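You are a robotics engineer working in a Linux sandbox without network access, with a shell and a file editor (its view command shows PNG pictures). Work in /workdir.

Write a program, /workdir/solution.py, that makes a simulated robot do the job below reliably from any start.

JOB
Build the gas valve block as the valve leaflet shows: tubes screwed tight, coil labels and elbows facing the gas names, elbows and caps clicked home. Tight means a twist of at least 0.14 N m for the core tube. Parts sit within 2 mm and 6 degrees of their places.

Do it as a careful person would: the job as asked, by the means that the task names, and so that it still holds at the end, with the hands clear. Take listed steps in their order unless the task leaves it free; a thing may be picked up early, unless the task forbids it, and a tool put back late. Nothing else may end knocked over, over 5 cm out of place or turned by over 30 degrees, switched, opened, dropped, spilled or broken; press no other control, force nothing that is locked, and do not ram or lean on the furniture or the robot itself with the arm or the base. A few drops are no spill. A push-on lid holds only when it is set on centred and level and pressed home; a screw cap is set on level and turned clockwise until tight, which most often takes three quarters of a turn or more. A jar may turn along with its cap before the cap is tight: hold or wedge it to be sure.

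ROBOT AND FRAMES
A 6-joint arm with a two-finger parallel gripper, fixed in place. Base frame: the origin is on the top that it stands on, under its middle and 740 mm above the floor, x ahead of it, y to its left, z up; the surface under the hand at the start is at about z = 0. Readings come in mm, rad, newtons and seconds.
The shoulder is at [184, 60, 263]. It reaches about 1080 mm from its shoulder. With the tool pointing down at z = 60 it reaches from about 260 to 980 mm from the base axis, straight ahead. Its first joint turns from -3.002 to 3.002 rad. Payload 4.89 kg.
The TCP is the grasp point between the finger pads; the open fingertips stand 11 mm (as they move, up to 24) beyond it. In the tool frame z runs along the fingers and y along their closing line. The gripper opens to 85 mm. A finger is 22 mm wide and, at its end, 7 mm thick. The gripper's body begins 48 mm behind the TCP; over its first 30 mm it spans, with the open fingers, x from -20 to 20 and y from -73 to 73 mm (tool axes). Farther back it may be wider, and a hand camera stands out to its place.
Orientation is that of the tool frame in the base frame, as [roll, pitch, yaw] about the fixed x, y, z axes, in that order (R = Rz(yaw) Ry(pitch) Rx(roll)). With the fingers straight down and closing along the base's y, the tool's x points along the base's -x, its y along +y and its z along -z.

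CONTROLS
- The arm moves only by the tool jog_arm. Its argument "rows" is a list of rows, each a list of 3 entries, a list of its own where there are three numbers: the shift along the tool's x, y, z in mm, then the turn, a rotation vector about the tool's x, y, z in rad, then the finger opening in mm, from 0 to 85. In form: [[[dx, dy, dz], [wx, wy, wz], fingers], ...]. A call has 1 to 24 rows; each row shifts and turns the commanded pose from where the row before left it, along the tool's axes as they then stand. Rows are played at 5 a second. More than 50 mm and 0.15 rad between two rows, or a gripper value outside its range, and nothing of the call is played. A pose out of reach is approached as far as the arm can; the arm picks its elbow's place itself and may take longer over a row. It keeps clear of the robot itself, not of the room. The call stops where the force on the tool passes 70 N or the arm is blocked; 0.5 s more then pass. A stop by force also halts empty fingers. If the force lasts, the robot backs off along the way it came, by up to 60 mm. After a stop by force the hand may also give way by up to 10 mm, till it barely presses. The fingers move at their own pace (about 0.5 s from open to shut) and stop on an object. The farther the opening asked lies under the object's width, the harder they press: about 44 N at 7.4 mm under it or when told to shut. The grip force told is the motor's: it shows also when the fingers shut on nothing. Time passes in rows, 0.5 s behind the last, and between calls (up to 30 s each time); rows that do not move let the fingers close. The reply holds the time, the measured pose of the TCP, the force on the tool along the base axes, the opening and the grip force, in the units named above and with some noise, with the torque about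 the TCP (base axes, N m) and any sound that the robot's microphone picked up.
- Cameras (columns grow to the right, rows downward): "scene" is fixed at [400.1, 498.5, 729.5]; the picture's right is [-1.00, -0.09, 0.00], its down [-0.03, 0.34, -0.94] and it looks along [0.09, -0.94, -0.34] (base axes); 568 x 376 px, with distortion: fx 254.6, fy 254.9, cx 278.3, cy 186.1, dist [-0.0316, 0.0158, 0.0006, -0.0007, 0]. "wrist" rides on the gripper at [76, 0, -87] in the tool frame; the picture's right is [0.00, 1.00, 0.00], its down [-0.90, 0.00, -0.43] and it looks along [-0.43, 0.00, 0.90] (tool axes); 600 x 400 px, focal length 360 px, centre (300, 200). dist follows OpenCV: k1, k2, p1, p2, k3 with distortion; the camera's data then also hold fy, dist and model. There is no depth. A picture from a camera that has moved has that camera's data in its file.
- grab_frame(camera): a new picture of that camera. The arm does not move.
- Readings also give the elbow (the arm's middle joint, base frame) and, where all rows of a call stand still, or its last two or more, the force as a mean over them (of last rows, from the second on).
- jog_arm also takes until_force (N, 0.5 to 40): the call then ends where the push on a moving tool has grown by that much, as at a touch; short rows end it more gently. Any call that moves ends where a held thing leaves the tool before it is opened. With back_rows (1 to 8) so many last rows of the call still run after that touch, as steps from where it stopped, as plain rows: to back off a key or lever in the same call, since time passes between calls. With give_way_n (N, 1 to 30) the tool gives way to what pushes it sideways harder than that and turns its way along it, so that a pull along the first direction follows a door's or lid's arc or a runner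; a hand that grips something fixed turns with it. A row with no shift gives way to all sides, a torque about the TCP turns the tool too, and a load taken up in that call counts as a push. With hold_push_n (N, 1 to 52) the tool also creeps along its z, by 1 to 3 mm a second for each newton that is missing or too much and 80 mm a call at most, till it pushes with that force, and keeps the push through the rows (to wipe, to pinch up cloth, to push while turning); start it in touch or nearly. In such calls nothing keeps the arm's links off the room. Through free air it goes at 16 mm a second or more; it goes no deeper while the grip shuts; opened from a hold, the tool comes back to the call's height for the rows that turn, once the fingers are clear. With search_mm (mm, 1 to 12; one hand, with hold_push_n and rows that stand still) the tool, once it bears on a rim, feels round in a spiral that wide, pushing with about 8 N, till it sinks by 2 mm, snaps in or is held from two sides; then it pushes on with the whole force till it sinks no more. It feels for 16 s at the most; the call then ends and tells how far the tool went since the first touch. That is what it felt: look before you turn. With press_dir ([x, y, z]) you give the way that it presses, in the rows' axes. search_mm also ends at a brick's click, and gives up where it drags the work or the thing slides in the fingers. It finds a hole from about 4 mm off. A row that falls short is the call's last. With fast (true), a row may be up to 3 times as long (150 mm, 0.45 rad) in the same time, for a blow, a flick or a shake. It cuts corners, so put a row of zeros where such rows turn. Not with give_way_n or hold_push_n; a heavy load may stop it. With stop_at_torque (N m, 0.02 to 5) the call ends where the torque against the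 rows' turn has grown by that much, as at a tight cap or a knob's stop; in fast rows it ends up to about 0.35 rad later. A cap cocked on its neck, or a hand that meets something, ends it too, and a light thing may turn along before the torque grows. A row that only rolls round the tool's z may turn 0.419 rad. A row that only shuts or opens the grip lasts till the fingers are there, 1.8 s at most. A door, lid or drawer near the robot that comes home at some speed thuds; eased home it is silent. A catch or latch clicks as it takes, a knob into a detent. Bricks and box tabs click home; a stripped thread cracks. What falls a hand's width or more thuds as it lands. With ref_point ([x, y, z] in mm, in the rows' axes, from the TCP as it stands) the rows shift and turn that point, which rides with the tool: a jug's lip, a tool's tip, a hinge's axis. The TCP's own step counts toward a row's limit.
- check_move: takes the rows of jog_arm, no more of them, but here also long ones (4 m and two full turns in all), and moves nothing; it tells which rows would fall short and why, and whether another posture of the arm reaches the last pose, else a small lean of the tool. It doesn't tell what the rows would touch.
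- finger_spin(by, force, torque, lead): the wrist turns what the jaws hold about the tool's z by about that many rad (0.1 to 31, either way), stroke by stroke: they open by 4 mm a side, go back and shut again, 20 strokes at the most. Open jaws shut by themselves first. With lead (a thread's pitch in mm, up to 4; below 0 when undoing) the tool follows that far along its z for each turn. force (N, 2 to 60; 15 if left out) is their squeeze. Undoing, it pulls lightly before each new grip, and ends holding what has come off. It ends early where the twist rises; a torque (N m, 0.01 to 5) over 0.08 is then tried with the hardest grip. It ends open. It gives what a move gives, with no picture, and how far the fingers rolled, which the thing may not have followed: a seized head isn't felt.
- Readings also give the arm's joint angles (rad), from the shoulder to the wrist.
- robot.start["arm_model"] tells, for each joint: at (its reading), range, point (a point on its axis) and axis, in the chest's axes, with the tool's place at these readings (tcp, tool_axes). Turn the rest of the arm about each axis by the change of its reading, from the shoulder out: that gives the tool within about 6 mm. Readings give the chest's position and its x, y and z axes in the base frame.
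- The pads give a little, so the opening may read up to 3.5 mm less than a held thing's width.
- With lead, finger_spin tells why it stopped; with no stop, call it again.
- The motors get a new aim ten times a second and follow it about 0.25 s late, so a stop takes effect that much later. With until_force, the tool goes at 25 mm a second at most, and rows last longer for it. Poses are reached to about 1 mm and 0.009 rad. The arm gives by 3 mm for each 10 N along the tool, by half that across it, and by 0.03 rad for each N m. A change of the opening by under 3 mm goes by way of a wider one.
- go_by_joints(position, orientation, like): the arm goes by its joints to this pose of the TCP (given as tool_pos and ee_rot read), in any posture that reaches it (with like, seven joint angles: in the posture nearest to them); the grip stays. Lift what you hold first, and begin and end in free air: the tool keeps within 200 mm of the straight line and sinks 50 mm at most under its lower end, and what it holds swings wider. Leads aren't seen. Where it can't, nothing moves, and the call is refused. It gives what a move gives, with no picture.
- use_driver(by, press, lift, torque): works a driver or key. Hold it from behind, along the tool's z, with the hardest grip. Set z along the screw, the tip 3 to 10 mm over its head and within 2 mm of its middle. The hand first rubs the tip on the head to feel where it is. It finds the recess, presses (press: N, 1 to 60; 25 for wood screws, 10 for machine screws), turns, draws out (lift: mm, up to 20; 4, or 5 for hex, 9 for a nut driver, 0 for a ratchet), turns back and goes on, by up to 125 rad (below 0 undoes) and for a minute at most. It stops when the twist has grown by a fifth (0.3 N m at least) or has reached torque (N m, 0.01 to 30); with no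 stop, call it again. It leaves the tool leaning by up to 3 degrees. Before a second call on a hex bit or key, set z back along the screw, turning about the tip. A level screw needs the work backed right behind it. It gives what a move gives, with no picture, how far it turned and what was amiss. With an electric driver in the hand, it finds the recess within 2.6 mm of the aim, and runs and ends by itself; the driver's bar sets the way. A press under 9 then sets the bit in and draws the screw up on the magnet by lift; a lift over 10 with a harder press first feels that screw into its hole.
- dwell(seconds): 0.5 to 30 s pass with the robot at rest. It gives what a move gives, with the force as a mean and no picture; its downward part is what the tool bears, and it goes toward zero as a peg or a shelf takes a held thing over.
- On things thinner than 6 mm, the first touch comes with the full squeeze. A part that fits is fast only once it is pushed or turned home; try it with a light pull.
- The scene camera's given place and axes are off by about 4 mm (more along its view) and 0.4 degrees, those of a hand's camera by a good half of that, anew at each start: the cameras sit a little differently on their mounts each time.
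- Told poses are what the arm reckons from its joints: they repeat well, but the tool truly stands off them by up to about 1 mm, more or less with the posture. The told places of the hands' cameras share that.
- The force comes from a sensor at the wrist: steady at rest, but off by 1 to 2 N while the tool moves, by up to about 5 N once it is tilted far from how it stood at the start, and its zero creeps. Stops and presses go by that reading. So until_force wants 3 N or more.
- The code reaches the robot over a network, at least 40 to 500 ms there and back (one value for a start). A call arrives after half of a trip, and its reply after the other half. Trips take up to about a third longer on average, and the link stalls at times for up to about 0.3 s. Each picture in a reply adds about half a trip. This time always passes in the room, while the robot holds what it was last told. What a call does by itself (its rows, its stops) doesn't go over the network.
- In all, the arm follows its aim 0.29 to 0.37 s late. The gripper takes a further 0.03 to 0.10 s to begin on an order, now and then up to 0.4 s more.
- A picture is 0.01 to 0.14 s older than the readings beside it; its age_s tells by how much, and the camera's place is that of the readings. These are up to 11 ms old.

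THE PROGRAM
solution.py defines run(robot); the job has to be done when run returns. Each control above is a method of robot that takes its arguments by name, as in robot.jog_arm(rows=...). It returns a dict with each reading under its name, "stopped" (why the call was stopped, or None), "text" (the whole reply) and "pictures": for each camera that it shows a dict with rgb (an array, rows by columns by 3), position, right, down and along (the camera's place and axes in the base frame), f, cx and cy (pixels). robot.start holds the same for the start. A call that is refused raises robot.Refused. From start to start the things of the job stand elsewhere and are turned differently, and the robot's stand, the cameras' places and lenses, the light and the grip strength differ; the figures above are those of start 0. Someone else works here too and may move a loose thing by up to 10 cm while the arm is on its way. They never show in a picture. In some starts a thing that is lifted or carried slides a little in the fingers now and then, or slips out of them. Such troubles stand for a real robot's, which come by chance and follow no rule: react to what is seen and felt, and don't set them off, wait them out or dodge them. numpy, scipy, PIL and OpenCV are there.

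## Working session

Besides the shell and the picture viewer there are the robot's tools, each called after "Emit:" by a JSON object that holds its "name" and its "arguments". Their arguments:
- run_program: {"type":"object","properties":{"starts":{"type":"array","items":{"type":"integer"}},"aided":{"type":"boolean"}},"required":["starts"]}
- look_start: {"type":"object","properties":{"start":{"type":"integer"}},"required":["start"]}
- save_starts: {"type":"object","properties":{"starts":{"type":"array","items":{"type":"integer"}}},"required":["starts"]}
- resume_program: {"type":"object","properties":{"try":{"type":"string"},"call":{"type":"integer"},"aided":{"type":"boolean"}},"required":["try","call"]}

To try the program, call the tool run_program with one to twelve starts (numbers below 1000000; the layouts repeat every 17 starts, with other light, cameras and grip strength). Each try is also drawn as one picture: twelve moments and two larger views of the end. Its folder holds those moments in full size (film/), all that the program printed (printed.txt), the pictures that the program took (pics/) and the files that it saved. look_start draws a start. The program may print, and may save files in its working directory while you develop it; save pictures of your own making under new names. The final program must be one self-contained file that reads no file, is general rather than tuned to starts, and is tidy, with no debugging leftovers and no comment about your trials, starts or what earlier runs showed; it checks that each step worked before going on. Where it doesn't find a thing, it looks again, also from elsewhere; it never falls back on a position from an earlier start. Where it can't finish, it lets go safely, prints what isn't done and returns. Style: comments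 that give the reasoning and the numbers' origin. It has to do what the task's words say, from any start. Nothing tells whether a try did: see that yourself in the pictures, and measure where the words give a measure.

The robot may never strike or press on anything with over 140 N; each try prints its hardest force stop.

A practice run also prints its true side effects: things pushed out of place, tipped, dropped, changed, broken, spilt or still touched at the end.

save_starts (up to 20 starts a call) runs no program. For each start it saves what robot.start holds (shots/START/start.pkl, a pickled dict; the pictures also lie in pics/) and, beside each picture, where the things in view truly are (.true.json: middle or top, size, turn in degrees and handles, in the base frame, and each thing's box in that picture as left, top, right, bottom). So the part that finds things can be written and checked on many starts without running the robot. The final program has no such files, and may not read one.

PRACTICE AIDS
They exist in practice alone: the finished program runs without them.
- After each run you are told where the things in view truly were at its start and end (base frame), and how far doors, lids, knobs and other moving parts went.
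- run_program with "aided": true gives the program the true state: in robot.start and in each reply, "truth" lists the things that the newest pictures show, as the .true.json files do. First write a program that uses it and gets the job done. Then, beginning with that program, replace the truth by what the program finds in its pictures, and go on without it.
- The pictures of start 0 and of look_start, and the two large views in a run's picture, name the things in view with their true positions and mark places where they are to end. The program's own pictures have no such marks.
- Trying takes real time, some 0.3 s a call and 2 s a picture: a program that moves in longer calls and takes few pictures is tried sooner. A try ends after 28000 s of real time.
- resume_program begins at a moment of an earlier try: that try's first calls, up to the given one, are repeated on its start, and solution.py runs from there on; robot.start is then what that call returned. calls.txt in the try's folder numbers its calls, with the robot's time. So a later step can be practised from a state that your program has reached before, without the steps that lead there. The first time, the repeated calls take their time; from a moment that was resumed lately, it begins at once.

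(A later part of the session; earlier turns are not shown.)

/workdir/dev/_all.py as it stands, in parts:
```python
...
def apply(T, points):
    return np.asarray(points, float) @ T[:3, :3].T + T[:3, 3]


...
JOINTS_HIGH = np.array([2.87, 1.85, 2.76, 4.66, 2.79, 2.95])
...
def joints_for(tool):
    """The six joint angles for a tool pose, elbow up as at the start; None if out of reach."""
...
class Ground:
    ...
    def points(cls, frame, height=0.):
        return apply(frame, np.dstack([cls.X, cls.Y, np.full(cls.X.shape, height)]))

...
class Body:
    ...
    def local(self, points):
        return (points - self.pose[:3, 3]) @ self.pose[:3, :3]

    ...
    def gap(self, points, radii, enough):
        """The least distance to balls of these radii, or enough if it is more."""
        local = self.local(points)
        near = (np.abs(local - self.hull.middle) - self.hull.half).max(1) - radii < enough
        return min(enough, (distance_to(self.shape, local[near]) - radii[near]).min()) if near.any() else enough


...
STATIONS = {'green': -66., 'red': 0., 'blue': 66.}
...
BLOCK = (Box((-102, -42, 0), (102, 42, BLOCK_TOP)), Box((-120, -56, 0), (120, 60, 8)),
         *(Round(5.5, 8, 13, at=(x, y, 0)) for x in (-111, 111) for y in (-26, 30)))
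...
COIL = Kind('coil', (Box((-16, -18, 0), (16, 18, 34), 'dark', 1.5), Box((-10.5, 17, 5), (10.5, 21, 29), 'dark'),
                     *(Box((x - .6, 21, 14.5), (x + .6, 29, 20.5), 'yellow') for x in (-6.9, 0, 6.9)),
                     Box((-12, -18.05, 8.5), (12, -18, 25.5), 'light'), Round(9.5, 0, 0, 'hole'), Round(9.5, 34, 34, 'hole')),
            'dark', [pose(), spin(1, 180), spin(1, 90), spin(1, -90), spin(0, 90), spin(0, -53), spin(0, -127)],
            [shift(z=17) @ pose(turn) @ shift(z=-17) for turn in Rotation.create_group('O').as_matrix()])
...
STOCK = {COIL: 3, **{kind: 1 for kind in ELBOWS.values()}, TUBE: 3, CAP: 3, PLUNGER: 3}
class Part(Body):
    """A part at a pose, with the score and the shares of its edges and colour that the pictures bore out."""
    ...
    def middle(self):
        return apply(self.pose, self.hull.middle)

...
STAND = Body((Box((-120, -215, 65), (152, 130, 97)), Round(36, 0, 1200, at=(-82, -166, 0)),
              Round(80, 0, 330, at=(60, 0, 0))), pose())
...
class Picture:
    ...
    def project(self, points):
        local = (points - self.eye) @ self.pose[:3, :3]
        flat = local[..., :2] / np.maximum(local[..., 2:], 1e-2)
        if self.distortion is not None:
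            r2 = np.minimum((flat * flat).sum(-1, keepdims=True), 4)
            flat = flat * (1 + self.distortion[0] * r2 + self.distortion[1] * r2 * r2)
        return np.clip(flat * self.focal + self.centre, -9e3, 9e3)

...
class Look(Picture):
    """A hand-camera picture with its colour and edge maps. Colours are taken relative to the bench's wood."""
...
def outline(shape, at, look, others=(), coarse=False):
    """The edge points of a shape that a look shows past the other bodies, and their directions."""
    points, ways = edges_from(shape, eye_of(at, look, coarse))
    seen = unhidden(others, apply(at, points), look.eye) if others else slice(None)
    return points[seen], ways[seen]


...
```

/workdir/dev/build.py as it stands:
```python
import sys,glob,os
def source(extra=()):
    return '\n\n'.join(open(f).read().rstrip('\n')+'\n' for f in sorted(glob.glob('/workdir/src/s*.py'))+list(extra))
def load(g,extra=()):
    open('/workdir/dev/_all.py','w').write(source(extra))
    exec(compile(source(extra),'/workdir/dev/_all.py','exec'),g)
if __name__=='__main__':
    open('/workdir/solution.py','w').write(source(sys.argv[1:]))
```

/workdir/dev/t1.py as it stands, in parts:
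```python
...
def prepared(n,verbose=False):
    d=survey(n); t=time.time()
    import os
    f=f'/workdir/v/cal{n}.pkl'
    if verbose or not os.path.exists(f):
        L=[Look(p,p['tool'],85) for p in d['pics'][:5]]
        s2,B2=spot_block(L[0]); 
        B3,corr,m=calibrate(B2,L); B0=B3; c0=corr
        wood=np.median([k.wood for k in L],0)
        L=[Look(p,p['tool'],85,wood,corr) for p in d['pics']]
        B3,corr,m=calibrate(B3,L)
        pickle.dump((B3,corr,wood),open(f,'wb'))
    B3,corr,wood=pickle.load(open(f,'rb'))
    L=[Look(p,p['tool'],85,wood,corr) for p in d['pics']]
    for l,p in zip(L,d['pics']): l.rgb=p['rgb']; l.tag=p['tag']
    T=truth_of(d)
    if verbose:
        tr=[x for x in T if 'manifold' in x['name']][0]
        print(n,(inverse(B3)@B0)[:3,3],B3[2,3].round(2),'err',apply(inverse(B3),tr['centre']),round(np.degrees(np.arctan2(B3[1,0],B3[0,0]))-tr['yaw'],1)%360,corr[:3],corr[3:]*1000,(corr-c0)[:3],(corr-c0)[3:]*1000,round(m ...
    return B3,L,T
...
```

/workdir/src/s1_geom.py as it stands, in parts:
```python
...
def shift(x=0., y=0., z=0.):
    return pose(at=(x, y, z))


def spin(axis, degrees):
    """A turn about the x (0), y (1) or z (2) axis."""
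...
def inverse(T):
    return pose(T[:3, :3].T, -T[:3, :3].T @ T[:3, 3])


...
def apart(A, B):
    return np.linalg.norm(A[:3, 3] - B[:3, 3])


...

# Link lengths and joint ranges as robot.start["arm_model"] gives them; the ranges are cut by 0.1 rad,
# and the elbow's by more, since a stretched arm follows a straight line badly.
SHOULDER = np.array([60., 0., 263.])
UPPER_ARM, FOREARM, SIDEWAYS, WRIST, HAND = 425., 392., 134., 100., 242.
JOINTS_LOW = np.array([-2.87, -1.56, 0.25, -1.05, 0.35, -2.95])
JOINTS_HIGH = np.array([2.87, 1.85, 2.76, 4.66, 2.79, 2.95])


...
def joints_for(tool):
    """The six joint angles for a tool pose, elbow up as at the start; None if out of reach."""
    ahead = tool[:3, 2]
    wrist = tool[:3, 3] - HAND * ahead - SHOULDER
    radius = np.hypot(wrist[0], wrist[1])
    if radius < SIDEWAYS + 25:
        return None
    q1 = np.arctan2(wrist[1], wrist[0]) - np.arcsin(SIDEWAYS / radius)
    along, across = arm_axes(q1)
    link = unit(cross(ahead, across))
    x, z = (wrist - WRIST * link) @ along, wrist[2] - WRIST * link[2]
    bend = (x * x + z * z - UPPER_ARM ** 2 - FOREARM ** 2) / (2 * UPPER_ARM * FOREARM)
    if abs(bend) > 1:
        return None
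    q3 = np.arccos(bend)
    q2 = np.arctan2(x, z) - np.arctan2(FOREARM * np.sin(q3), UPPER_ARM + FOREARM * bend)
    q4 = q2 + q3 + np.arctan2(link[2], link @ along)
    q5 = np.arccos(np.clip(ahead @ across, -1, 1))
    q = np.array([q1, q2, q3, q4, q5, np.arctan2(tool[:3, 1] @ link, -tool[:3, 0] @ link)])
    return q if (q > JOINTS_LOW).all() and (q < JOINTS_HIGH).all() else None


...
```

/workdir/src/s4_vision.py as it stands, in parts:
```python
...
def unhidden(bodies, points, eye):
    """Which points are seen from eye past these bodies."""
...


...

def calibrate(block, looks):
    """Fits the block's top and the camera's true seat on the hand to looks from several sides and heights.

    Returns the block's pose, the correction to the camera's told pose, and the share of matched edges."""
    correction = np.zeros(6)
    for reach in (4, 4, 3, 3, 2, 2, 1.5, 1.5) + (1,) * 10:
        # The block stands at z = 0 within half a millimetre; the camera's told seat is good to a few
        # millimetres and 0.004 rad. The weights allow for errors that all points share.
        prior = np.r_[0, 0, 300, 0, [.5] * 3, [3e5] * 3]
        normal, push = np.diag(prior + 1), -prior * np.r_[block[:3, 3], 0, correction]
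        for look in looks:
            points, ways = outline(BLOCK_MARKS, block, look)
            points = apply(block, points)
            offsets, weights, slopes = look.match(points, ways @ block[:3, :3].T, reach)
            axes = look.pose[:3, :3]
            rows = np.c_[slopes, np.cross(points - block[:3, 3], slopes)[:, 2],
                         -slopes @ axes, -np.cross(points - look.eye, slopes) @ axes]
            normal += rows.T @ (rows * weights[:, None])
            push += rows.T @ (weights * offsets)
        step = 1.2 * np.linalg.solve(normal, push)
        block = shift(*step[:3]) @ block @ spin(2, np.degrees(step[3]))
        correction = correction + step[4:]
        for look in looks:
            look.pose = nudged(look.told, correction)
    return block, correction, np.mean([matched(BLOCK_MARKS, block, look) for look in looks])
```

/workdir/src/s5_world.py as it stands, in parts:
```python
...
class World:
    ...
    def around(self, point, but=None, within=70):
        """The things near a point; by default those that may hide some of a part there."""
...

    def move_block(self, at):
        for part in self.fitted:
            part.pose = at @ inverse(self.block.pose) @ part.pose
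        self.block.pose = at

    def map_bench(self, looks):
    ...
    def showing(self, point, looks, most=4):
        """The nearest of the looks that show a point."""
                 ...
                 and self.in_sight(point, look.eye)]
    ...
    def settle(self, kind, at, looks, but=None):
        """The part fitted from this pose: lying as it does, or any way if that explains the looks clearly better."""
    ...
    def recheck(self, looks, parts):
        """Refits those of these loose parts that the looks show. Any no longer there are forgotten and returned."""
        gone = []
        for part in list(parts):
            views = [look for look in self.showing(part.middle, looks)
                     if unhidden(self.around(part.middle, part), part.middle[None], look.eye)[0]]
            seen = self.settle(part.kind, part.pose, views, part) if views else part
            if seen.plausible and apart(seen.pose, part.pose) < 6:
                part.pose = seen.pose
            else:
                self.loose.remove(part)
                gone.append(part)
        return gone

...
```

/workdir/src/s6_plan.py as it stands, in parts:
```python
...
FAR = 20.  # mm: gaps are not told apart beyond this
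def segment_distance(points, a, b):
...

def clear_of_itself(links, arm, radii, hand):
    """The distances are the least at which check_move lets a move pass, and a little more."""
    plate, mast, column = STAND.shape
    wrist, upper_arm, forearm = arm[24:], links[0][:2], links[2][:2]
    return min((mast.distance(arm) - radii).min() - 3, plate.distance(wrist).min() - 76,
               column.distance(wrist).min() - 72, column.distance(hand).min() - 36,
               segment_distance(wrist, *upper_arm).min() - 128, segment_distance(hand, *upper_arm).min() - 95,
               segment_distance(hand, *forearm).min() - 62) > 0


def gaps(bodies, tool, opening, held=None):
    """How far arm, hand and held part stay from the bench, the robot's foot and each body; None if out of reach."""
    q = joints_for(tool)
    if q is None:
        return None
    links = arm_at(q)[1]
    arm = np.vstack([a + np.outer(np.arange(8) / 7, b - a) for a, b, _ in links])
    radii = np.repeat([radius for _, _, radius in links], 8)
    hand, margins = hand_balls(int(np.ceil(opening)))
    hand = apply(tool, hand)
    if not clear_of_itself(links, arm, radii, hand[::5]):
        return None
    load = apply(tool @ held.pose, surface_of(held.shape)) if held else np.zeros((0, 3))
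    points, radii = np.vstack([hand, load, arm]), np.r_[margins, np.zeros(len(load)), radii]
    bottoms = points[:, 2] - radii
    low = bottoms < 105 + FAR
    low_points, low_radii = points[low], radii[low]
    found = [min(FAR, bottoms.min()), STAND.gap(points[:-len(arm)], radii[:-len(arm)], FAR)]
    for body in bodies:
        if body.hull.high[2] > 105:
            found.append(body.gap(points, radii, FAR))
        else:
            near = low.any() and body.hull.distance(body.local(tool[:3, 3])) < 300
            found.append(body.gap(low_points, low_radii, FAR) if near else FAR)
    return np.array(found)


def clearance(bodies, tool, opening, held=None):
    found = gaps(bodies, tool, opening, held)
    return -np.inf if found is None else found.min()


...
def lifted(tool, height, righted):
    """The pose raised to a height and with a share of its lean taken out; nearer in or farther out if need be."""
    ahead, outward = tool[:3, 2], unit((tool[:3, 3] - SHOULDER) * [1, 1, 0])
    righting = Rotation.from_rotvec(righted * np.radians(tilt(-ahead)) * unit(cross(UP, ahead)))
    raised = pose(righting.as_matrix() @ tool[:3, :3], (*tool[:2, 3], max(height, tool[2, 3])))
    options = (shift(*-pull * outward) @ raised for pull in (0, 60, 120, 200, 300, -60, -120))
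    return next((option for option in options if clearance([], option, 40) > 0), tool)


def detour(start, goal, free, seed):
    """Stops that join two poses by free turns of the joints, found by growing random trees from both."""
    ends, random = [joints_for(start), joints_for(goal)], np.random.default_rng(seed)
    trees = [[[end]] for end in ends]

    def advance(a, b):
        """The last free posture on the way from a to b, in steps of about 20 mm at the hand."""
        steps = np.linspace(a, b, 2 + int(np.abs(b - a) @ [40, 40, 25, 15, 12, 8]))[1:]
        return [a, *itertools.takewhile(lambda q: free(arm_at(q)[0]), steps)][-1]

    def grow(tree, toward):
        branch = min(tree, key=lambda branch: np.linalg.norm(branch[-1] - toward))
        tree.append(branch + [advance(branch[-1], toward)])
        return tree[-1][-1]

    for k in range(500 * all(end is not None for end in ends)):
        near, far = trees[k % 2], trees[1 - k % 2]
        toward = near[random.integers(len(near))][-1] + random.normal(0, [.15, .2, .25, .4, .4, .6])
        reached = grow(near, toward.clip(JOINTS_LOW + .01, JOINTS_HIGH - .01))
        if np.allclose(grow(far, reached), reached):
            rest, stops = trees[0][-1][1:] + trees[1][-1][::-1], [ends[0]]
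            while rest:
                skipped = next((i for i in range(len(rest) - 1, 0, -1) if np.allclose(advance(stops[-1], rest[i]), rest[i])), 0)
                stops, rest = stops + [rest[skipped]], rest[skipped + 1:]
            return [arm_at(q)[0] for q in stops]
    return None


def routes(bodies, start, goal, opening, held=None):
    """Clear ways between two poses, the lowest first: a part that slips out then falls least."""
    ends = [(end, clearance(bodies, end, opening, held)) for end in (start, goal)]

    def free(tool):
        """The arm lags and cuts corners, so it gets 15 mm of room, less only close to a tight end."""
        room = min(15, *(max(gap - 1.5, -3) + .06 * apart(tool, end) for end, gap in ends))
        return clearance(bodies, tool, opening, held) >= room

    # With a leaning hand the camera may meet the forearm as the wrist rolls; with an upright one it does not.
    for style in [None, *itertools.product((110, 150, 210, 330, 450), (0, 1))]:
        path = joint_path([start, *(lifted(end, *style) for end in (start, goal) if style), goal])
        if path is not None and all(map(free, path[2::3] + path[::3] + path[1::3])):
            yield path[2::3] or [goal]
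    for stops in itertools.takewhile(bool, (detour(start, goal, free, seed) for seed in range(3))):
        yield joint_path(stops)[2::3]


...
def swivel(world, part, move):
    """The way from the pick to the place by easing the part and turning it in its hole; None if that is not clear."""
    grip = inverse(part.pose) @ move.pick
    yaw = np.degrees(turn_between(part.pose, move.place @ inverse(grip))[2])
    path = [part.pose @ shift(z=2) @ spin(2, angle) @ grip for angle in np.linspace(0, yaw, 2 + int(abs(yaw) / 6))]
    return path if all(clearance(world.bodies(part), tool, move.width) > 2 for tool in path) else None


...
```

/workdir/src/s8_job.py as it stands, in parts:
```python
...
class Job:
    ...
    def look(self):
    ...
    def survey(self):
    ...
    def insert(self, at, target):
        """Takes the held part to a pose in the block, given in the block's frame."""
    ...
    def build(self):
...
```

```bash
cd /workdir && sed -n '/> hunt/,$p' runs/014_start106/log.txt | cut -c1-170 | sed 's/^ *//' | sed -n '151,330p' | grep -v "grab\|^> sight\|^= <\|^= \[" ; ls -la --time-style=full-iso runs/014_start106 | head
```

```text
#145 t219 jog 6  -> [-166.4 -130.2  100.6] F[ 0.9  0.3 -1.5] w17.2  
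> insert [ 529.5 -353.2   39.9] <target [-66.  20.  40.]>
#147 t222 jog 8  -> [-65.7  20.6 128.3] F[ 0.4  0.2 -0.7] w17.2  
#148 t224 jog 3  -> [-65.7  20.4 128.1] F[ 0.4  0.2 -0.2] w17.2  
rate core tube [-66.1  19.4  81.7] 82 e0.65 c0.71 [err [-0.7 -0.4 -0.2] tilt 1/1]
matched 0.94 [-0.3 -0.5  0. ]
#150 t225 jog 2  -> [-65.8  19.9 118. ] F[ 0.3  0.3 -0.5] w17.2  
#151 t226 jog 3  -> [-65.9  20.1 118.6] F[ 0.8  0.2 -0.6] w17.2  
#152 t230 jog 13 {'until_force': 6.0} -> [-65.6  20.4  86. ] F[ 1.   0.3 -2.3] w17.2 stopped in row 13: the force on the tool changed by as much as was asked; the
> let_go
#153 t232 jog 2  -> [-65.6  20.4  86. ] F[ 0.7  0.2 -0.3] w25.5  
#154 t235 jog 3 {'until_force': 15} -> [-65.2  20.  146.1] F[ 0.8 -0.2 -1.2] w25.5  
#155 t236 jog 2  -> [-65.2  20.  146.1] F[ 1.2  0.  -0.7] w60.5  
rate core tube [-66.   20.   40.2] 119 e0.70 c0.55 [err [-1.1 -0.3  0.3] tilt 0/0]
= True 
> screw_tight <core tube [-66.   20.   40.2] t0> <target [-66.  20.  40.]>
> over <core tube [-66.  20.  40.] t0> 10.5 38
#158 t239 jog 6  -> [-65.4  20.3 133.9] F[0.9 0.1 0.4] w38.5  
#159 t240 jog 3  -> [-66.5  20.  133.1] F[0.6 0.  0.3] w38.5  
matched 0.95 [-0.1  0.1  0. ]
#161 t242 jog 3  -> [-66.4  19.8 133. ] F[0.5 0.5 0.4] w38.5  
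#162 t245 jog 3 {'until_force': 6.0} -> [-65.7  19.5  73.2] F[0.7 0.  0.4] w38.5  
#163 t288 fin 0 {'by': 12, 'lead': 1.5, 'torque': 0.22, 'force': 20} -> [-65.2  20.8  71.3] F[ 0.1  0.  -0.3] w41.6  
#164 t334 fin 0 {'by': 12, 'lead': 1.5, 'torque': 0.22, 'force': 20} -> [-65.8  20.4  70. ] F[0.6 0.3 0.1] w41.6 the twist at the wrist rose to the torque asked for
#165 t337 jog 4 {'until_force': 15} -> [-65.8  20.4 130.1] F[ 1.1  0.  -1. ] w37.6  
> fill core tube red
> carry <core tube [-336.   125.9   -0.1] t0> <move c3.7 w17 o33 lean 15/15> <target [ 0. 20. 40.]> True
> pick <core tube [-336.   125.9   -0.1] t0> <move c3.7 w17 o33 lean 15/15>
#167 t342 jog 8  -> [-319.1  119.3  106. ] F[ 0.9  0.8 -0.7] w32.8  
#168 t343 jog 3  -> [-319.2  119.6  105.5] F[ 1.3  1.2 -1.2] w32.8  
recheck <core tube [-336.6  126.4   -0.1] t0> moved 0.8 e0.82 c0.87 [err [-0.5  0.4 -0. ] tilt 0/0] 
#170 t345 jog 3  -> [-319.5  120.9  106.6] F[ 0.4  1.2 -1.2] w32.8  
#171 t348 jog 3 {'until_force': 6.0} -> [-334.6  125.7   48.3] F[ 0.5  1.2 -0.4] w32.8  
#172 t350 jog 2  -> [-334.4  125.6   48.3] F[0.7 0.8 0.2] w16.7  
#173 t352 jog 6  -> [-334.3  125.6  103.4] F[ 0.2  0.6 -2. ] w16.7  
> insert [ 529.8 -286.9   39.9] <target [ 0. 20. 40.]>
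#175 t356 jog 14  -> [  2.   18.5 130.7] F[ 1.   1.  -1.3] w16.7  
#176 t357 jog 3  -> [  2.4  19.  130.3] F[ 0.6  1.1 -2.6] w16.7  
rate core tube [-0.1 18.8 81.9] 109 e0.76 c0.78 [err [-0.7  0.3 -0.1] tilt 1/0]
matched 0.94 [-0.5 -0.1  0. ]
#178 t359 jog 2  -> [  3.   20.1 120.2] F[ 0.1  1.2 -1.5] w16.7  
#179 t360 jog 3  -> [  3.1  19.  120.5] F[ 1.   1.  -1.4] w16.7  
#180 t364 jog 13 {'until_force': 6.0} -> [ 2.7 19.4 88.4] F[1.9 1.2 1.3] w16.7  
> let_go
#181 t365 jog 2  -> [ 3.  19.  87.9] F[ 0.4  1.8 -0.7] w25.3  
#182 t368 jog 4 {'until_force': 15} -> [ 18.1  10.3 145.3] F[ 0.8  1.5 -1.6] w25.3  
#183 t370 jog 2  -> [ 18.1  10.3 145.4] F[ 0.9  1.4 -1.4] w60.5  
rate core tube [ 0.  20.  39.1] 140 e0.76 c0.63 [err [-1.1  0.2 -0.8] tilt 0/0]
= True 
> screw_tight <core tube [ 0.  20.  39.1] t0> <target [ 0. 20. 40.]>
> over <core tube [ 0.  20.  39.1] t0> 10.5 38
#186 t372 jog 3  -> [  0.7  19.3 132.1] F[ 0.6 -0.8  0.7] w38.1  
#187 t374 jog 3  -> [ -0.6  20.1 131.9] F[ 0.3 -0.7 -0.1] w38.1  
matched 0.95 [ 0.8 -0.3  0. ]
#189 t375 jog 3  -> [ -0.2  19.9 133.2] F[0.7 0.6 0.3] w38.5  
#190 t379 jog 3 {'until_force': 6.0} -> [ 0.5 19.5 73.3] F[ 1.  -0.1  0.6] w38.1  
#191 t421 fin 0 {'by': 12, 'lead': 1.5, 'torque': 0.22, 'force': 20} -> [-0.  20.8 71. ] F[ 0.7 -0.1  0.1] w41.6  
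#192 t467 fin 0 {'by': 12, 'lead': 1.5, 'torque': 0.22, 'force': 20} -> [ 0.3 20.8 69.8] F[ 0.5  0.4 -0.6] w41.6 the twist at the wrist rose to the torque asked for
#193 t470 jog 4 {'until_force': 15} -> [  0.8  20.6 129.8] F[ 1.2 -0.1 -0.4] w38.5  
> fill core tube blue
> carry <core tube [-349.3  -32.7   -0.1] t0> <move c3.8 w17 o33 lean 15/15> <target [66. 20. 40.]> True
> pick <core tube [-349.3  -32.7   -0.1] t0> <move c3.8 w17 o33 lean 15/15>
#195 t476 jog 11  -> [-334.1  -42.4  106.2] F[ 0.9  0.6 -0.7] w33.7  
#196 t478 jog 3  -> [-334.1  -42.3  106.3] F[ 0.5  1.2 -1.1] w33.7  
recheck <core tube [-349.6  -32.3   -0.1] t0> moved 0.5 e0.82 c0.87 [err [-0.6  0.1 -0. ] tilt 0/0] 
#198 t480 jog 3  -> [-334.1  -42.3  106.3] F[ 0.5  1.3 -1.1] w33.7  
#199 t483 jog 3 {'until_force': 6.0} -> [-346.3  -33.2   48. ] F[ 0.3  0.3 -0.7] w33.7  
#200 t484 jog 2  -> [-346.4  -33.4   48.2] F[ 0.1  0.6 -0.3] w17.2  
#201 t486 jog 6  -> [-346.7  -33.3  102.4] F[ 0.2  0.8 -2.9] w17.2  
> insert [ 529.6 -220.4   39.9] <target [66. 20. 40.]>
#203 t491 jog 16  -> [ 68.8  19.1 131.7] F[ 0.8  0.4 -1.5] w17.2  
#204 t492 jog 3  -> [ 68.1  18.6 130.4] F[ 0.8  0.7 -1.7] w17.2  
rate core tube [65.6 20.  82. ] 112 e0.77 c0.81 [err [-1.2  0.3 -0.9] tilt 1/0]
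matched 0.90 [-0.1  0.1  0. ]
#206 t494 jog 1  -> [ 69.5  18.5 120.7] F[ 0.5  0.1 -2.1] w17.2  
#207 t495 jog 3  -> [ 67.7  18.5 120.1] F[ 0.8  0.5 -2.2] w17.2  
#208 t499 jog 13 {'until_force': 6.0} -> [68.6 18.3 88.2] F[ 0.5 -2.4 -1.1] w17.2 stopped in row 13: the force on the tool changed by as much as was asked; the co
> let_go
#209 t500 jog 2  -> [68.7 18.3 88.1] F[ 0.6  0.4 -1. ] w25.5  
#210 t503 jog 3 {'until_force': 15} -> [ 80.2   5.9 145.8] F[ 0.8  0.2 -1.9] w25.5  
#211 t505 jog 2  -> [ 80.2   6.  145.8] F[ 0.6  0.  -1.7] w60.5  
rate core tube [66.  20.  39.7] 148 e0.78 c0.67 [err [-1.3 -0.4 -0.2] tilt 0/0]
= True 
> screw_tight <core tube [66.  20.  39.7] t0> <target [66. 20. 40.]>
> over <core tube [66.  20.  39.7] t0> 10.5 38
#214 t506 jog 2  -> [ 66.3  19.6 132.7] F[ 0.3 -0.4  0.1] w38.5  
#215 t508 jog 3  -> [ 65.5  20.3 132.9] F[ 0.5 -0.6 -0.1] w38.5  
matched 0.97 [ 0.  -0.3  0. ]
#217 t510 jog 3  -> [ 66.4  20.  134.3] F[0.4 0.  0.1] w38.5  
#218 t513 jog 3 {'until_force': 6.0} -> [66.5 19.7 73.5] F[ 0.5 -0.4  0.3] w38.5  
#219 t555 fin 0 {'by': 12, 'lead': 1.5, 'torque': 0.22, 'force': 20} -> [66.5 21.  71.2] F[ 0.7 -0.2 -0.4] w42.5  
#220 t601 fin 0 {'by': 12, 'lead': 1.5, 'torque': 0.22, 'force': 20} -> [66.7 20.2 70.2] F[0.6 0.1 0. ] w42.5 the twist at the wrist rose to the torque asked for 
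#221 t604 jog 4 {'until_force': 15} -> [ 66.7  20.2 129.8] F[ 0.7 -0.1 -0.7] w38.5  
> inspect
#223 t607 jog 9  -> [-20.3 -55.1 179.2] F[ 1.5 -0.9 -1.1] w38.5  
#224 t608 jog 3  -> [-19.6 -55.6 177.9] F[ 1.2 -1.4 -1.3] w85.1  
#227 t611 jog 6  -> [ 21.  -55.5 177.7] F[ 0.8  0.6 -1.2] w85.1  
#228 t612 jog 3  -> [ 19.9 -55.1 178.9] F[ 1.3  0.5 -2.1] w85.1  
rate core tube [-66.   20.   36.8] 141 e0.72 c0.69 [err [-1.6  0.6 -0.1] tilt 0/0]
= True 
rate core tube [-0.  20.  36.9] 146 e0.75 c0.70 [err [-0.6  0.6 -0. ] tilt 0/0]
= True 
rate core tube [66.  20.  36.9] 139 e0.72 c0.71 [err [-0.6  0.6 -0. ] tilt 0/0]
= True 
> fill green elbow green
> carry <green elbow [-141.4   99.8    7.9] t90> <move c8.3 w31 o47 lean 0/0> <target [ -23.4 -279.4    8. ]> False
> pick <green elbow [-141.4   99.8    7.9] t90> <move c8.3 w31 o47 lean 0/0>
#231 t617 jog 8  -> [-133.5   99.7   89.7] F[ 0.5 -0.3  0.3] w47.3  
#232 t618 jog 3  -> [-133.1  100.3   89.6] F[0.8 0.1 0.1] w47.3  
recheck <green elbow [-141.5  100.4    7.9] t90> moved 0.6 e0.84 c0.90 [err [ 0.  -0.2 -0. ] tilt 90/90 yaw -84] 
#234 t620 jog 3  -> [-133.   100.3   89.6] F[ 0.4 -0.7  0.5] w47.3  
#235 t623 jog 3 {'until_force': 6.0} -> [-133.5  100.5   29.9] F[ 1.  -0.2 -0.6] w47.3  
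#236 t624 jog 2  -> [-133.5  100.5   29.8] F[ 1.3  0.  -0.2] w30.8  
#237 t626 jog 6  -> [-133.2  100.1   84.1] F[ 0.6 -0.2 -0.7] w30.8  
> set_down [2]
#239 t630 jog 13  -> [ -15.6 -280.8   54.9] F[ 0.7 -0.5 -0.2] w30.8  
#240 t632 jog 3  -> [ -13.1 -279.6   54.6] F[ 0.3  0.5 -0.1] w30.8  
#241 t634 jog 7 {'until_force': 6.0} -> [ -13.  -280.    29.8] F[0.1 0.3 0.3] w30.8  
> let_go
#242 t635 jog 2  -> [ -13.  -280.    29.8] F[0.  0.2 0. ] w38.7  
#243 t639 jog 3 {'until_force': 15} -> [ -12.4 -279.5   89.3] F[ 0.8 -0.2 -1. ] w38.7  
#244 t640 jog 2  -> [ -12.4 -279.5   89.2] F[ 0.7 -0.1 -1.4] w60.1  
recheck <green elbow [ -20.8 -283.7    7.9] t90> moved 0.5 e0.84 c0.92 [err [-0.  0. -0.] tilt 90/90 yaw 75] 
> carry <green elbow [ -20.8 -283.7    7.9] t90> <move c12.7 w32 o48 lean 45/45> <target [-66. -22.  53.]> True
> pick <green elbow [ -20.8 -283.7    7.9] t90> <move c12.7 w32 o48 lean 45/45>
#247 t644 jog 13  -> [ -79.8 -275.1   69.7] F[ 1.7 -2.9  1.5] w48.8  
#248 t646 jog 3  -> [ -81.4 -275.2   69.7] F[ 2.4 -2.5  1.3] w48.8  
recheck <green elbow [ -20.6 -284.1    7.9] t90> moved 0.4 e0.80 c0.81 [err [-0.5 -0.3 -0. ] tilt 90/90 yaw 75] 
#250 t647 jog 3  -> [ -80.7 -274.2   69.6] F[ 1.2 -2.8  1.6] w48.8  
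#251 t651 jog 3 {'until_force': 6.0} -> [ -37.7 -275.2   27.7] F[ 2.3 -2.6  2.1] w48.8  
#252 t653 jog 2  -> [ -37.7 -275.2   27.6] F[ 2.  -2.8  2.1] w32.8  
#253 t655 jog 6  -> [ -37.7 -275.3   82.5] F[ 1.3 -2.9  0.7] w32.8  
> insert [ 571.7 -352.3   52.9] <target [-66. -22.  53.]>
#255 t661 jog 24  -> [-85.8 -30.3 109.1] F[ 0.9 -2.4  1.3] w32.8  
#256 t662 jog 1  -> [-86.8 -29.5  97.6] F[ 1.3 -2.4  1.8] w32.8  
total 1644
drwxr-xr-x  5 agent agent    4096 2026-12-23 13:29:10.117053845 +0000 .
drwxr-xr-x 33 agent agent    4096 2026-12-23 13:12:14.581011012 +0000 ..
-rw-r--r--  1 agent agent    5598 1970-01-01 00:00:00.000000000 +0000 calls.txt
drwxr-xr-x  2 agent agent    4096 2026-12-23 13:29:10.025053841 +0000 film
-rw-r--r--  1 agent agent 1508416 1970-01-01 00:00:00.000000000 +0000 film.png
drwxr-xr-x  2 agent agent    4096 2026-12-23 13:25:13.597043869 +0000 fr
-rw-r--r--  1 agent agent   33013 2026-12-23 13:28:44.397052760 +0000 log.txt
drwxr-xr-x  2 agent agent    4096 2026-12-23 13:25:13.590802872 +0000 pics
-rw-r--r--  1 agent agent     840 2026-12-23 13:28:44.397052760 +0000 printed.txt
```

```bash
cd /workdir && sed -n '/^ *#255 /,$p' runs/014_start106/log.txt | cut -c1-260 | sed 's/^ *//' | head -64; grep -n "#105 \|#125 " runs/014_start106/log.txt | cut -c150-600
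```

```text
#255 t661 jog 24  -> [-85.8 -30.3 109.1] F[ 0.9 -2.4  1.3] w32.8  
#256 t662 jog 1  -> [-86.8 -29.5  97.6] F[ 1.3 -2.4  1.8] w32.8  
#257 t664 jog 3  -> [-86.  -30.4  97.5] F[ 1.5 -2.7  1.8] w32.8  
#258 grab wrist
> sight_held look
rate green elbow [-64.8 -23.2  80.5] 88 e0.74 c0.86 [err [-0.9 -1.   0.1] tilt 4/1 yaw -1]
= <green elbow [-64.8 -23.2  80.5] t4> [err [-0.9 -1.   0.1] tilt 4/1 yaw -1]
> sight_block look [1]
matched 0.63 [0.7 0.  0. ]
#259 t665 jog 2  -> [-87.4 -29.7  86.7] F[ 1.3 -2.6  2.3] w32.8  
#260 t666 jog 3  -> [-88.3 -29.   86.5] F[ 1.3 -2.7  1.7] w32.8  
#261 t669 jog 8 {'until_force': 6.0} -> [-87.3 -29.1  69.8] F[ 0.9 -3.8  3.4] w32.8 stopped in row 8: the force on the tool changed by as much as was asked; the commanded pose now lies on the row's line, as far along as the tool got 
#262 t671 jog 7 {'until_force': 18} -> [-87.  -29.2  69.7] F[ 0.4 -6.   3.5] w32.3 stopped in row 7: the force on the tool changed by as much as was asked; the commanded pose now lies on the row's line, as far along as the tool got snap
> let_go
#263 t673 jog 2  -> [-87.  -29.2  69.6] F[ 1.7 -3.6  1.6] w40.5  
#264 t676 jog 3 {'until_force': 15} -> [-134.   -29.   107.9] F[ 2.  -3.8  1.3] w40.5  
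= <green elbow [-64.6 -22.   54.3] t0> [err [  0.2  -2.5 -26.1] tilt 0/1 yaw -1]
#265 grab wrist
> sight_seated <green elbow [-66. -22.  53.] t0> [1]
rate green elbow [-66.  -22.   53.3] 92 e0.72 c0.92 [err [-0.7 -1.8 -0.2] tilt 0/0 yaw 4]
= True 
> carry <green elbow [-66.  -22.   53.3] t0> <move c2.8 w16 o32 lean 0/0> <target [-66. -22.  53.]> True
> pick <green elbow [-66.  -22.   53.3] t0> <move c2.8 w16 o32 lean 0/0>
! MISHAP there is no clear way
! MISHAP there is no clear way
> recover
> come_free
#266 t678 jog 3 {'until_force': 15} -> [-136.9  -29.5  111.2] F[ 1.6 -2.7  1.2] w40.5  
> look_again [257.7 681.6 108.6] False
> hunt [1]
lacking {'green elbow': 1} cpu 0
lacking {'green elbow': 1} cpu 0
> look_again [258.1 727.4 147.5] True
> hunt [3]
lacking {'green elbow': 1} cpu 0
lacking {'green elbow': 1} cpu 0
> survey
lacking {'green elbow': 1} cpu 0
lacking {'green elbow': 1} cpu 0
> blind_spots []
= [] 
lacking {'green elbow': 1} cpu 0
lacking {'green elbow': 1} cpu 0
> recover
> come_free
#267 t696 jog 3 {'until_force': 15} -> [-136.8  -29.1  112.9] F[ 1.8 -3.3  1.2] w40.5  
> look_again [258.1 727.4 147.5] False
> hunt [1]
lacking {'green elbow': 1} cpu 0
lacking {'green elbow': 1} cpu 0
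> look_again [258.5 773.1 186.3] True
> hunt [3]
lacking {'green elbow': 1} cpu 0
lacking {'green elbow': 1} cpu 0
> survey
lacking {'green elbow': 1} cpu 0
lacking {'green elbow': 1} cpu 0
> blind_spots []
= [] 
lacking {'green elbow': 1} cpu 0
lacking {'green elbow': 1} cpu 0
> recover
> come_free
#268 t713 jog 3 {'until_force': 15} -> [-137.8  -29.5  113.8] F[ 1.8 -3.1  1.6] w40.5  
0.5 22.5 72.2] F[-2.   0.7  1. ] w11.7 stopped in row 3: it sank and bears again, or is held from two sides; the commanded pose is now the measured one 
[65.9 22.  72.4] F[-1.9  0.9  0.9] w11.7 stopped in row 3: it sank and bears again, or is held from two sides; the commanded pose is now the measured one 
```

View /workdir/runs/014_start106/film.png

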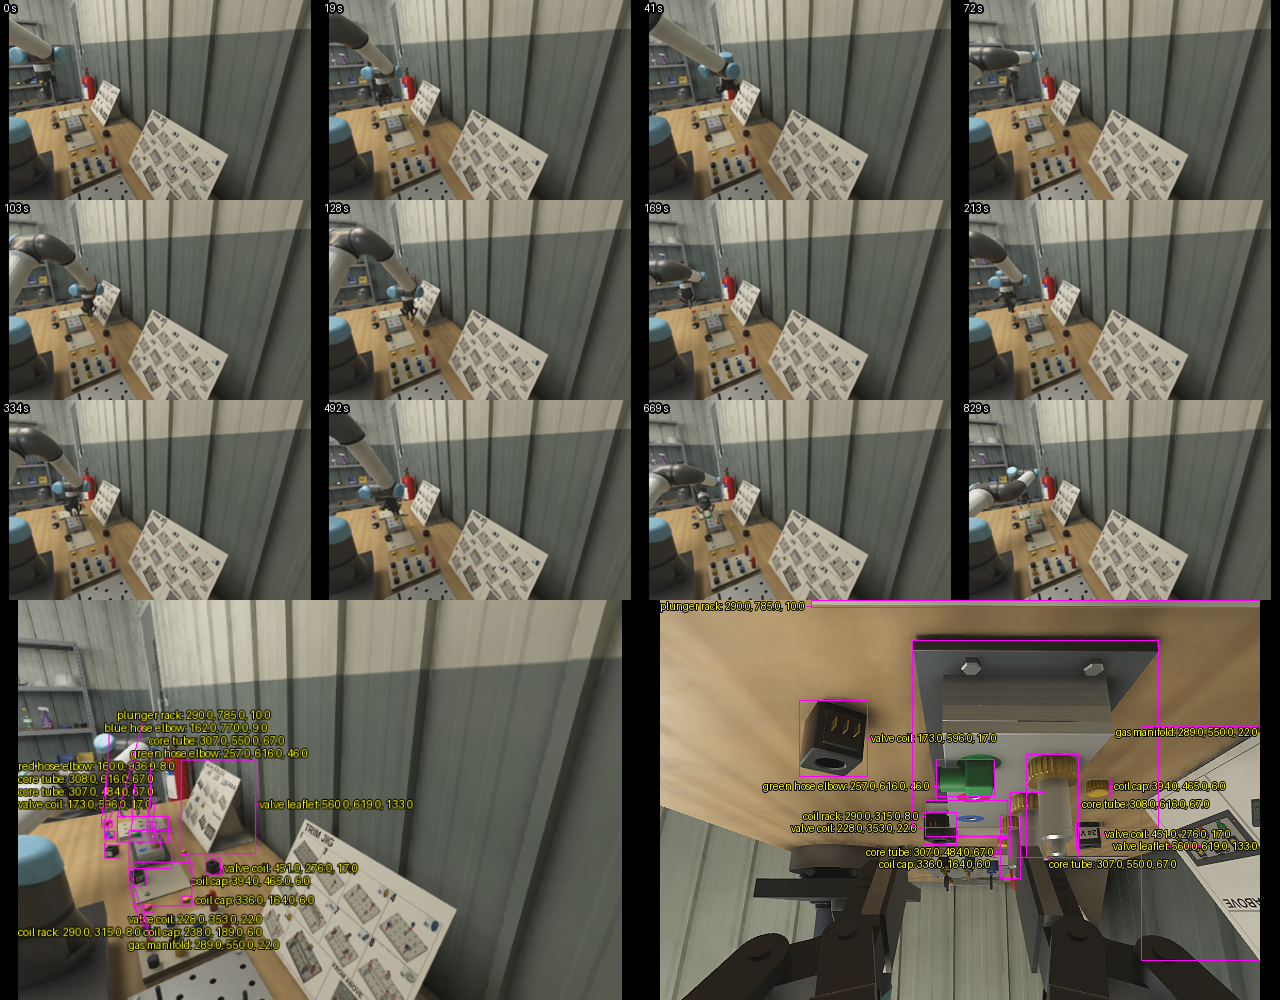

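```bash
cd /workdir && cat > dev/fr.py <<'E'
import sys,os; sys.path.insert(0,'/workdir/dev')
import build,pickle,glob,time
build.load(globals())
np.set_printoptions(precision=2,suppress=True,linewidth=200,legacy='1.25')
K={k.name:k for k in STOCK}
NAME={'coil':'valve coil','plunger':'valve plunger','cap':'coil cap','core tube':'core tube',**{c+' elbow':c+' hose elbow' for c in STATIONS}}
def frame(run,n): return pickle.load(open(glob.glob(f'/workdir/runs/{run}*/fr/{n:04d}.pkl')[0],'rb'))
def frames(run): return (dict(pickle.load(open(f,'rb')),run=f.split('/')[3]) for f in sorted(glob.glob(f'/workdir/runs/{run}*/fr/*.pkl')))
def look_of(p):
    l=Look(p,p['tool'],p['width'],p['wood'],p['correction']); l.rgb=p['rgb']; return l
def world_at(p):
    w=World(p['block'])
    for name,at,fitted in p['parts']: (w.fitted if fitted else w.loose).append(Part(K[name],at))
    return w
def overlay(l,items,k=2):
    im=cv2.resize(l.rgb[...,::-1],None,fx=k,fy=k,interpolation=cv2.INTER_CUBIC)
    for shape,at,*rest in items:
        pts,_=outline(shape,at,l,*rest)
        for q in (l.project(apply(at,pts))+.5)*k: cv2.circle(im,tuple(q.astype(int)),1,(0,0,255),-1)
    return im
E
cat > /tmp/a.py <<'E'
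from fr import *
JOINTS_LOW=JOINTS_LOW
import fr
fr.JOINTS_LOW[:]=-9; fr.JOINTS_HIGH[:]=9
for n in (258,265): 
    p=frame('014',n); print(joints_for(p['tool']))
E
cd dev && cp /tmp/a.py a.py && python a.py; python - <<'E'
import pickle
d=pickle.load(open('/workdir/runs/012_start106/survey.pkl','rb'))
m=d['start']['arm_model']
print([(j['range']) for j in (m['joints'] if 'joints' in m else [])] or m)
E
```

```text
[1.17 1.09 0.81 1.15 1.85 2.86]
[1.19 1.39 0.17 0.74 1.85 2.89]
{'at': [1.0074, -0.07435, 0.0, 2.05879, 1.98409, 1.5701, 1.00758], 'range': [[-2.96706, 2.96706], [-1.65806, 1.95477], [0.0, 0.0], [0.03491, 2.86234], [-1.15192, 4.76475], [-2.96706, 2.96706], [-3.05433, 3.05433]], 'point': [[60.0, 0.0, 0.0], [-56.7, 73.7, 0.0], [-56.7, 73.7, 0.0], [37.2, -23.0, 423.9], [228.9, 280.5, 266.3], [121.5, 348.4, 266.3], [174.9, 432.9, 166.3]], 'axis': [[0.0, 0.0, 1.0], [-0.8455, 0.534, 0.0], [0.0, 0.0, 0.0], [-0.8455, 0.534, 0.0], [0.8455, -0.534, 0.0], [-0.534, -0.8455, 0.0003], [-0.0007, 0.0, -1.0]], 'slides': [False, False, False, False, False, False, False], 'tcp': [174.8, 432.9, 24.2], 'tool_axes': [[-1.0, 0.0001, 0.0007], [0.0001, 1.0, 0.0], [-0.0007, 0.0, -1.0]]}
```

```bash
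cd /workdir && python - <<'E'
def sub(p,*pairs):
    s=open(p).read()
    for a,b in pairs:
        assert s.count(a)==1,(p,a,s.count(a))
        s=s.replace(a,b)
    open(p,'w').write(s)
sub('src/s1_geom.py',
('''# Link lengths and joint ranges as robot.start["arm_model"] gives them; the ranges are cut by 0.1 rad,
# and the elbow's by more, since a stretched arm follows a straight line badly.
''','''# Link lengths and joint ranges as robot.start["arm_model"] gives them. Plans stay 0.1 rad inside the
# ranges, and more at the elbow, since a stretched arm follows a straight line badly.
'''),
('''JOINTS_LOW = np.array([-2.87, -1.56, 0.25, -1.05, 0.35, -2.95])
JOINTS_HIGH = np.array([2.87, 1.85, 2.76, 4.66, 2.79, 2.95])
''','''JOINT_RANGES = np.array([[-2.97, -1.66, 0., -1.15, 0.2, -3.05], [2.97, 1.95, 2.86, 4.76, 2.94, 3.05]])
PLAN_RANGES = JOINT_RANGES + [[.1, .1, .25, .1, .15, .1], [-.1, -.1, -.1, -.1, -.15, -.1]]


def within(q, ranges):
    return ((q >= ranges[0]) & (q <= ranges[1])).all()
'''),
('''    if abs(bend) > 1:
        return None
    q3 = np.arccos(bend)
''','''    if abs(bend) > 1.02:
        return None
    q3 = np.arccos(np.clip(bend, -1, 1))
'''),
("return q if (q > JOINTS_LOW).all() and (q < JOINTS_HIGH).all() else None","return q if within(q, JOINT_RANGES) else None"))
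sub('src/s6_plan.py',
('''def clear_of_itself(links, arm, radii, hand):
    """The distances are the least at which check_move lets a move pass, and a little more."""''',
'''def own_gap(links, arm, radii, hand):
    """How far the robot stays from itself, beyond the distances at which check_move safely lets a move pass."""'''),
("segment_distance(hand, *forearm).min() - 62) > 0","segment_distance(hand, *forearm).min() - 62)"),
('''def gaps(bodies, tool, opening, held=None):
    """How far arm, hand and held part stay from the bench, the robot's foot and each body; None if out of reach."""
    q = joints_for(tool)
    if q is None:
        return None
''','''def gaps(bodies, tool, opening, held=None, strict=True):
    """How far arm, hand and held part stay from the end of the reach, the bench, the robot's foot and each body.

    None if the arm cannot take the pose, or, if strict, only without a margin."""
    q = joints_for(tool)
    if q is None or strict and not within(q, PLAN_RANGES):
        return None
'''),
("    if not clear_of_itself(links, arm, radii, hand[::5]):","    if own_gap(links, arm, radii, hand[::5]) < (0 if strict else -12):"),
('''    found = [min(FAR, bottoms.min()), STAND.gap(points[:-len(arm)], radii[:-len(arm)], FAR)]
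''','''    found = [min(FAR, (UPPER_ARM + FOREARM) * (1 - np.cos(q[2] / 2))), min(FAR, bottoms.min()),
             STAND.gap(points[:-len(arm)], radii[:-len(arm)], FAR)]
'''),
('''def clearance(bodies, tool, opening, held=None):
    found = gaps(bodies, tool, opening, held)
''','''def clearance(bodies, tool, opening, held=None, strict=True):
    found = gaps(bodies, tool, opening, held, strict)
'''),
("if clearance([], option, 40) > 0), tool)","if clearance([], option, 40) > 15), tool)"),
("toward.clip(JOINTS_LOW + .01, JOINTS_HIGH - .01)","toward.clip(*PLAN_RANGES)"),
('''    ends = [(end, clearance(bodies, end, opening, held)) for end in (start, goal)]
''','''    ends = [(end, clearance(bodies, end, opening, held, False)) for end in (start, goal)]
'''),
('''        return clearance(bodies, tool, opening, held) >= room
''','''        return clearance(bodies, tool, opening, held, min(apart(tool, start), apart(tool, goal)) > 80) >= room
'''),
('''    path = [part.pose @ shift(z=2) @ spin(2, angle)''','''    eased = part.pose @ shift(z=0 if part.kind is COIL else 2)
    path = [eased @ spin(2, angle)'''),
)
sub('src/s4_vision.py',
('''def calibrate(block, looks):''','''def calibrate(block, looks, correction):'''),
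('''    correction = np.zeros(6)
    for reach in (4, 4''','''    for reach in (4, 4'''))
sub('src/s5_world.py',
('''        for part in list(parts):
            views = [look for look in self.showing(part.middle, looks)
                     if unhidden(self.around(part.middle, part), part.middle[None], look.eye)[0]]
            seen = self.settle(part.kind, part.pose, views, part) if views else part
''','''        for part in list(parts):
            views = [look for look in self.showing(part.middle, looks)
                     if unhidden(self.around(part.middle, part), part.middle[None], look.eye)[0]]
            if not views:
                continue
            seen = self.settle(part.kind, part.pose, views, part)
'''),
('''        for part in self.fitted:
            part.pose = at @ inverse(self.block.pose) @ part.pose
        self.block.pose = at
''','''        """Moves the block, and with it all that stands in it."""
        for part in self.loose + self.fitted:
            if (np.abs(self.block.local(part.middle)[:2]) < BLOCK[0].half[:2]).all():
                part.pose = at @ inverse(self.block.pose) @ part.pose
        self.block.pose = at
'''))
E
sed -i 's/calibrate(B2,L)/calibrate(B2,L,np.zeros(6))/; s/calibrate(B3,L)/calibrate(B3,L,corr)/' dev/t1.py; grep -n "JOINTS_" src/*.py; cd dev; export OMP_NUM_THREADS=1; (python t10.py 102 103 104 105 106 107 108 109 > ../v/p1.txt 2>&1 &) ; (python t10.py 110 111 112 113 114 115 116 100 118 > ../v/p2.txt 2>&1 &) ; sleep 1
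```

```text
(no output)
```

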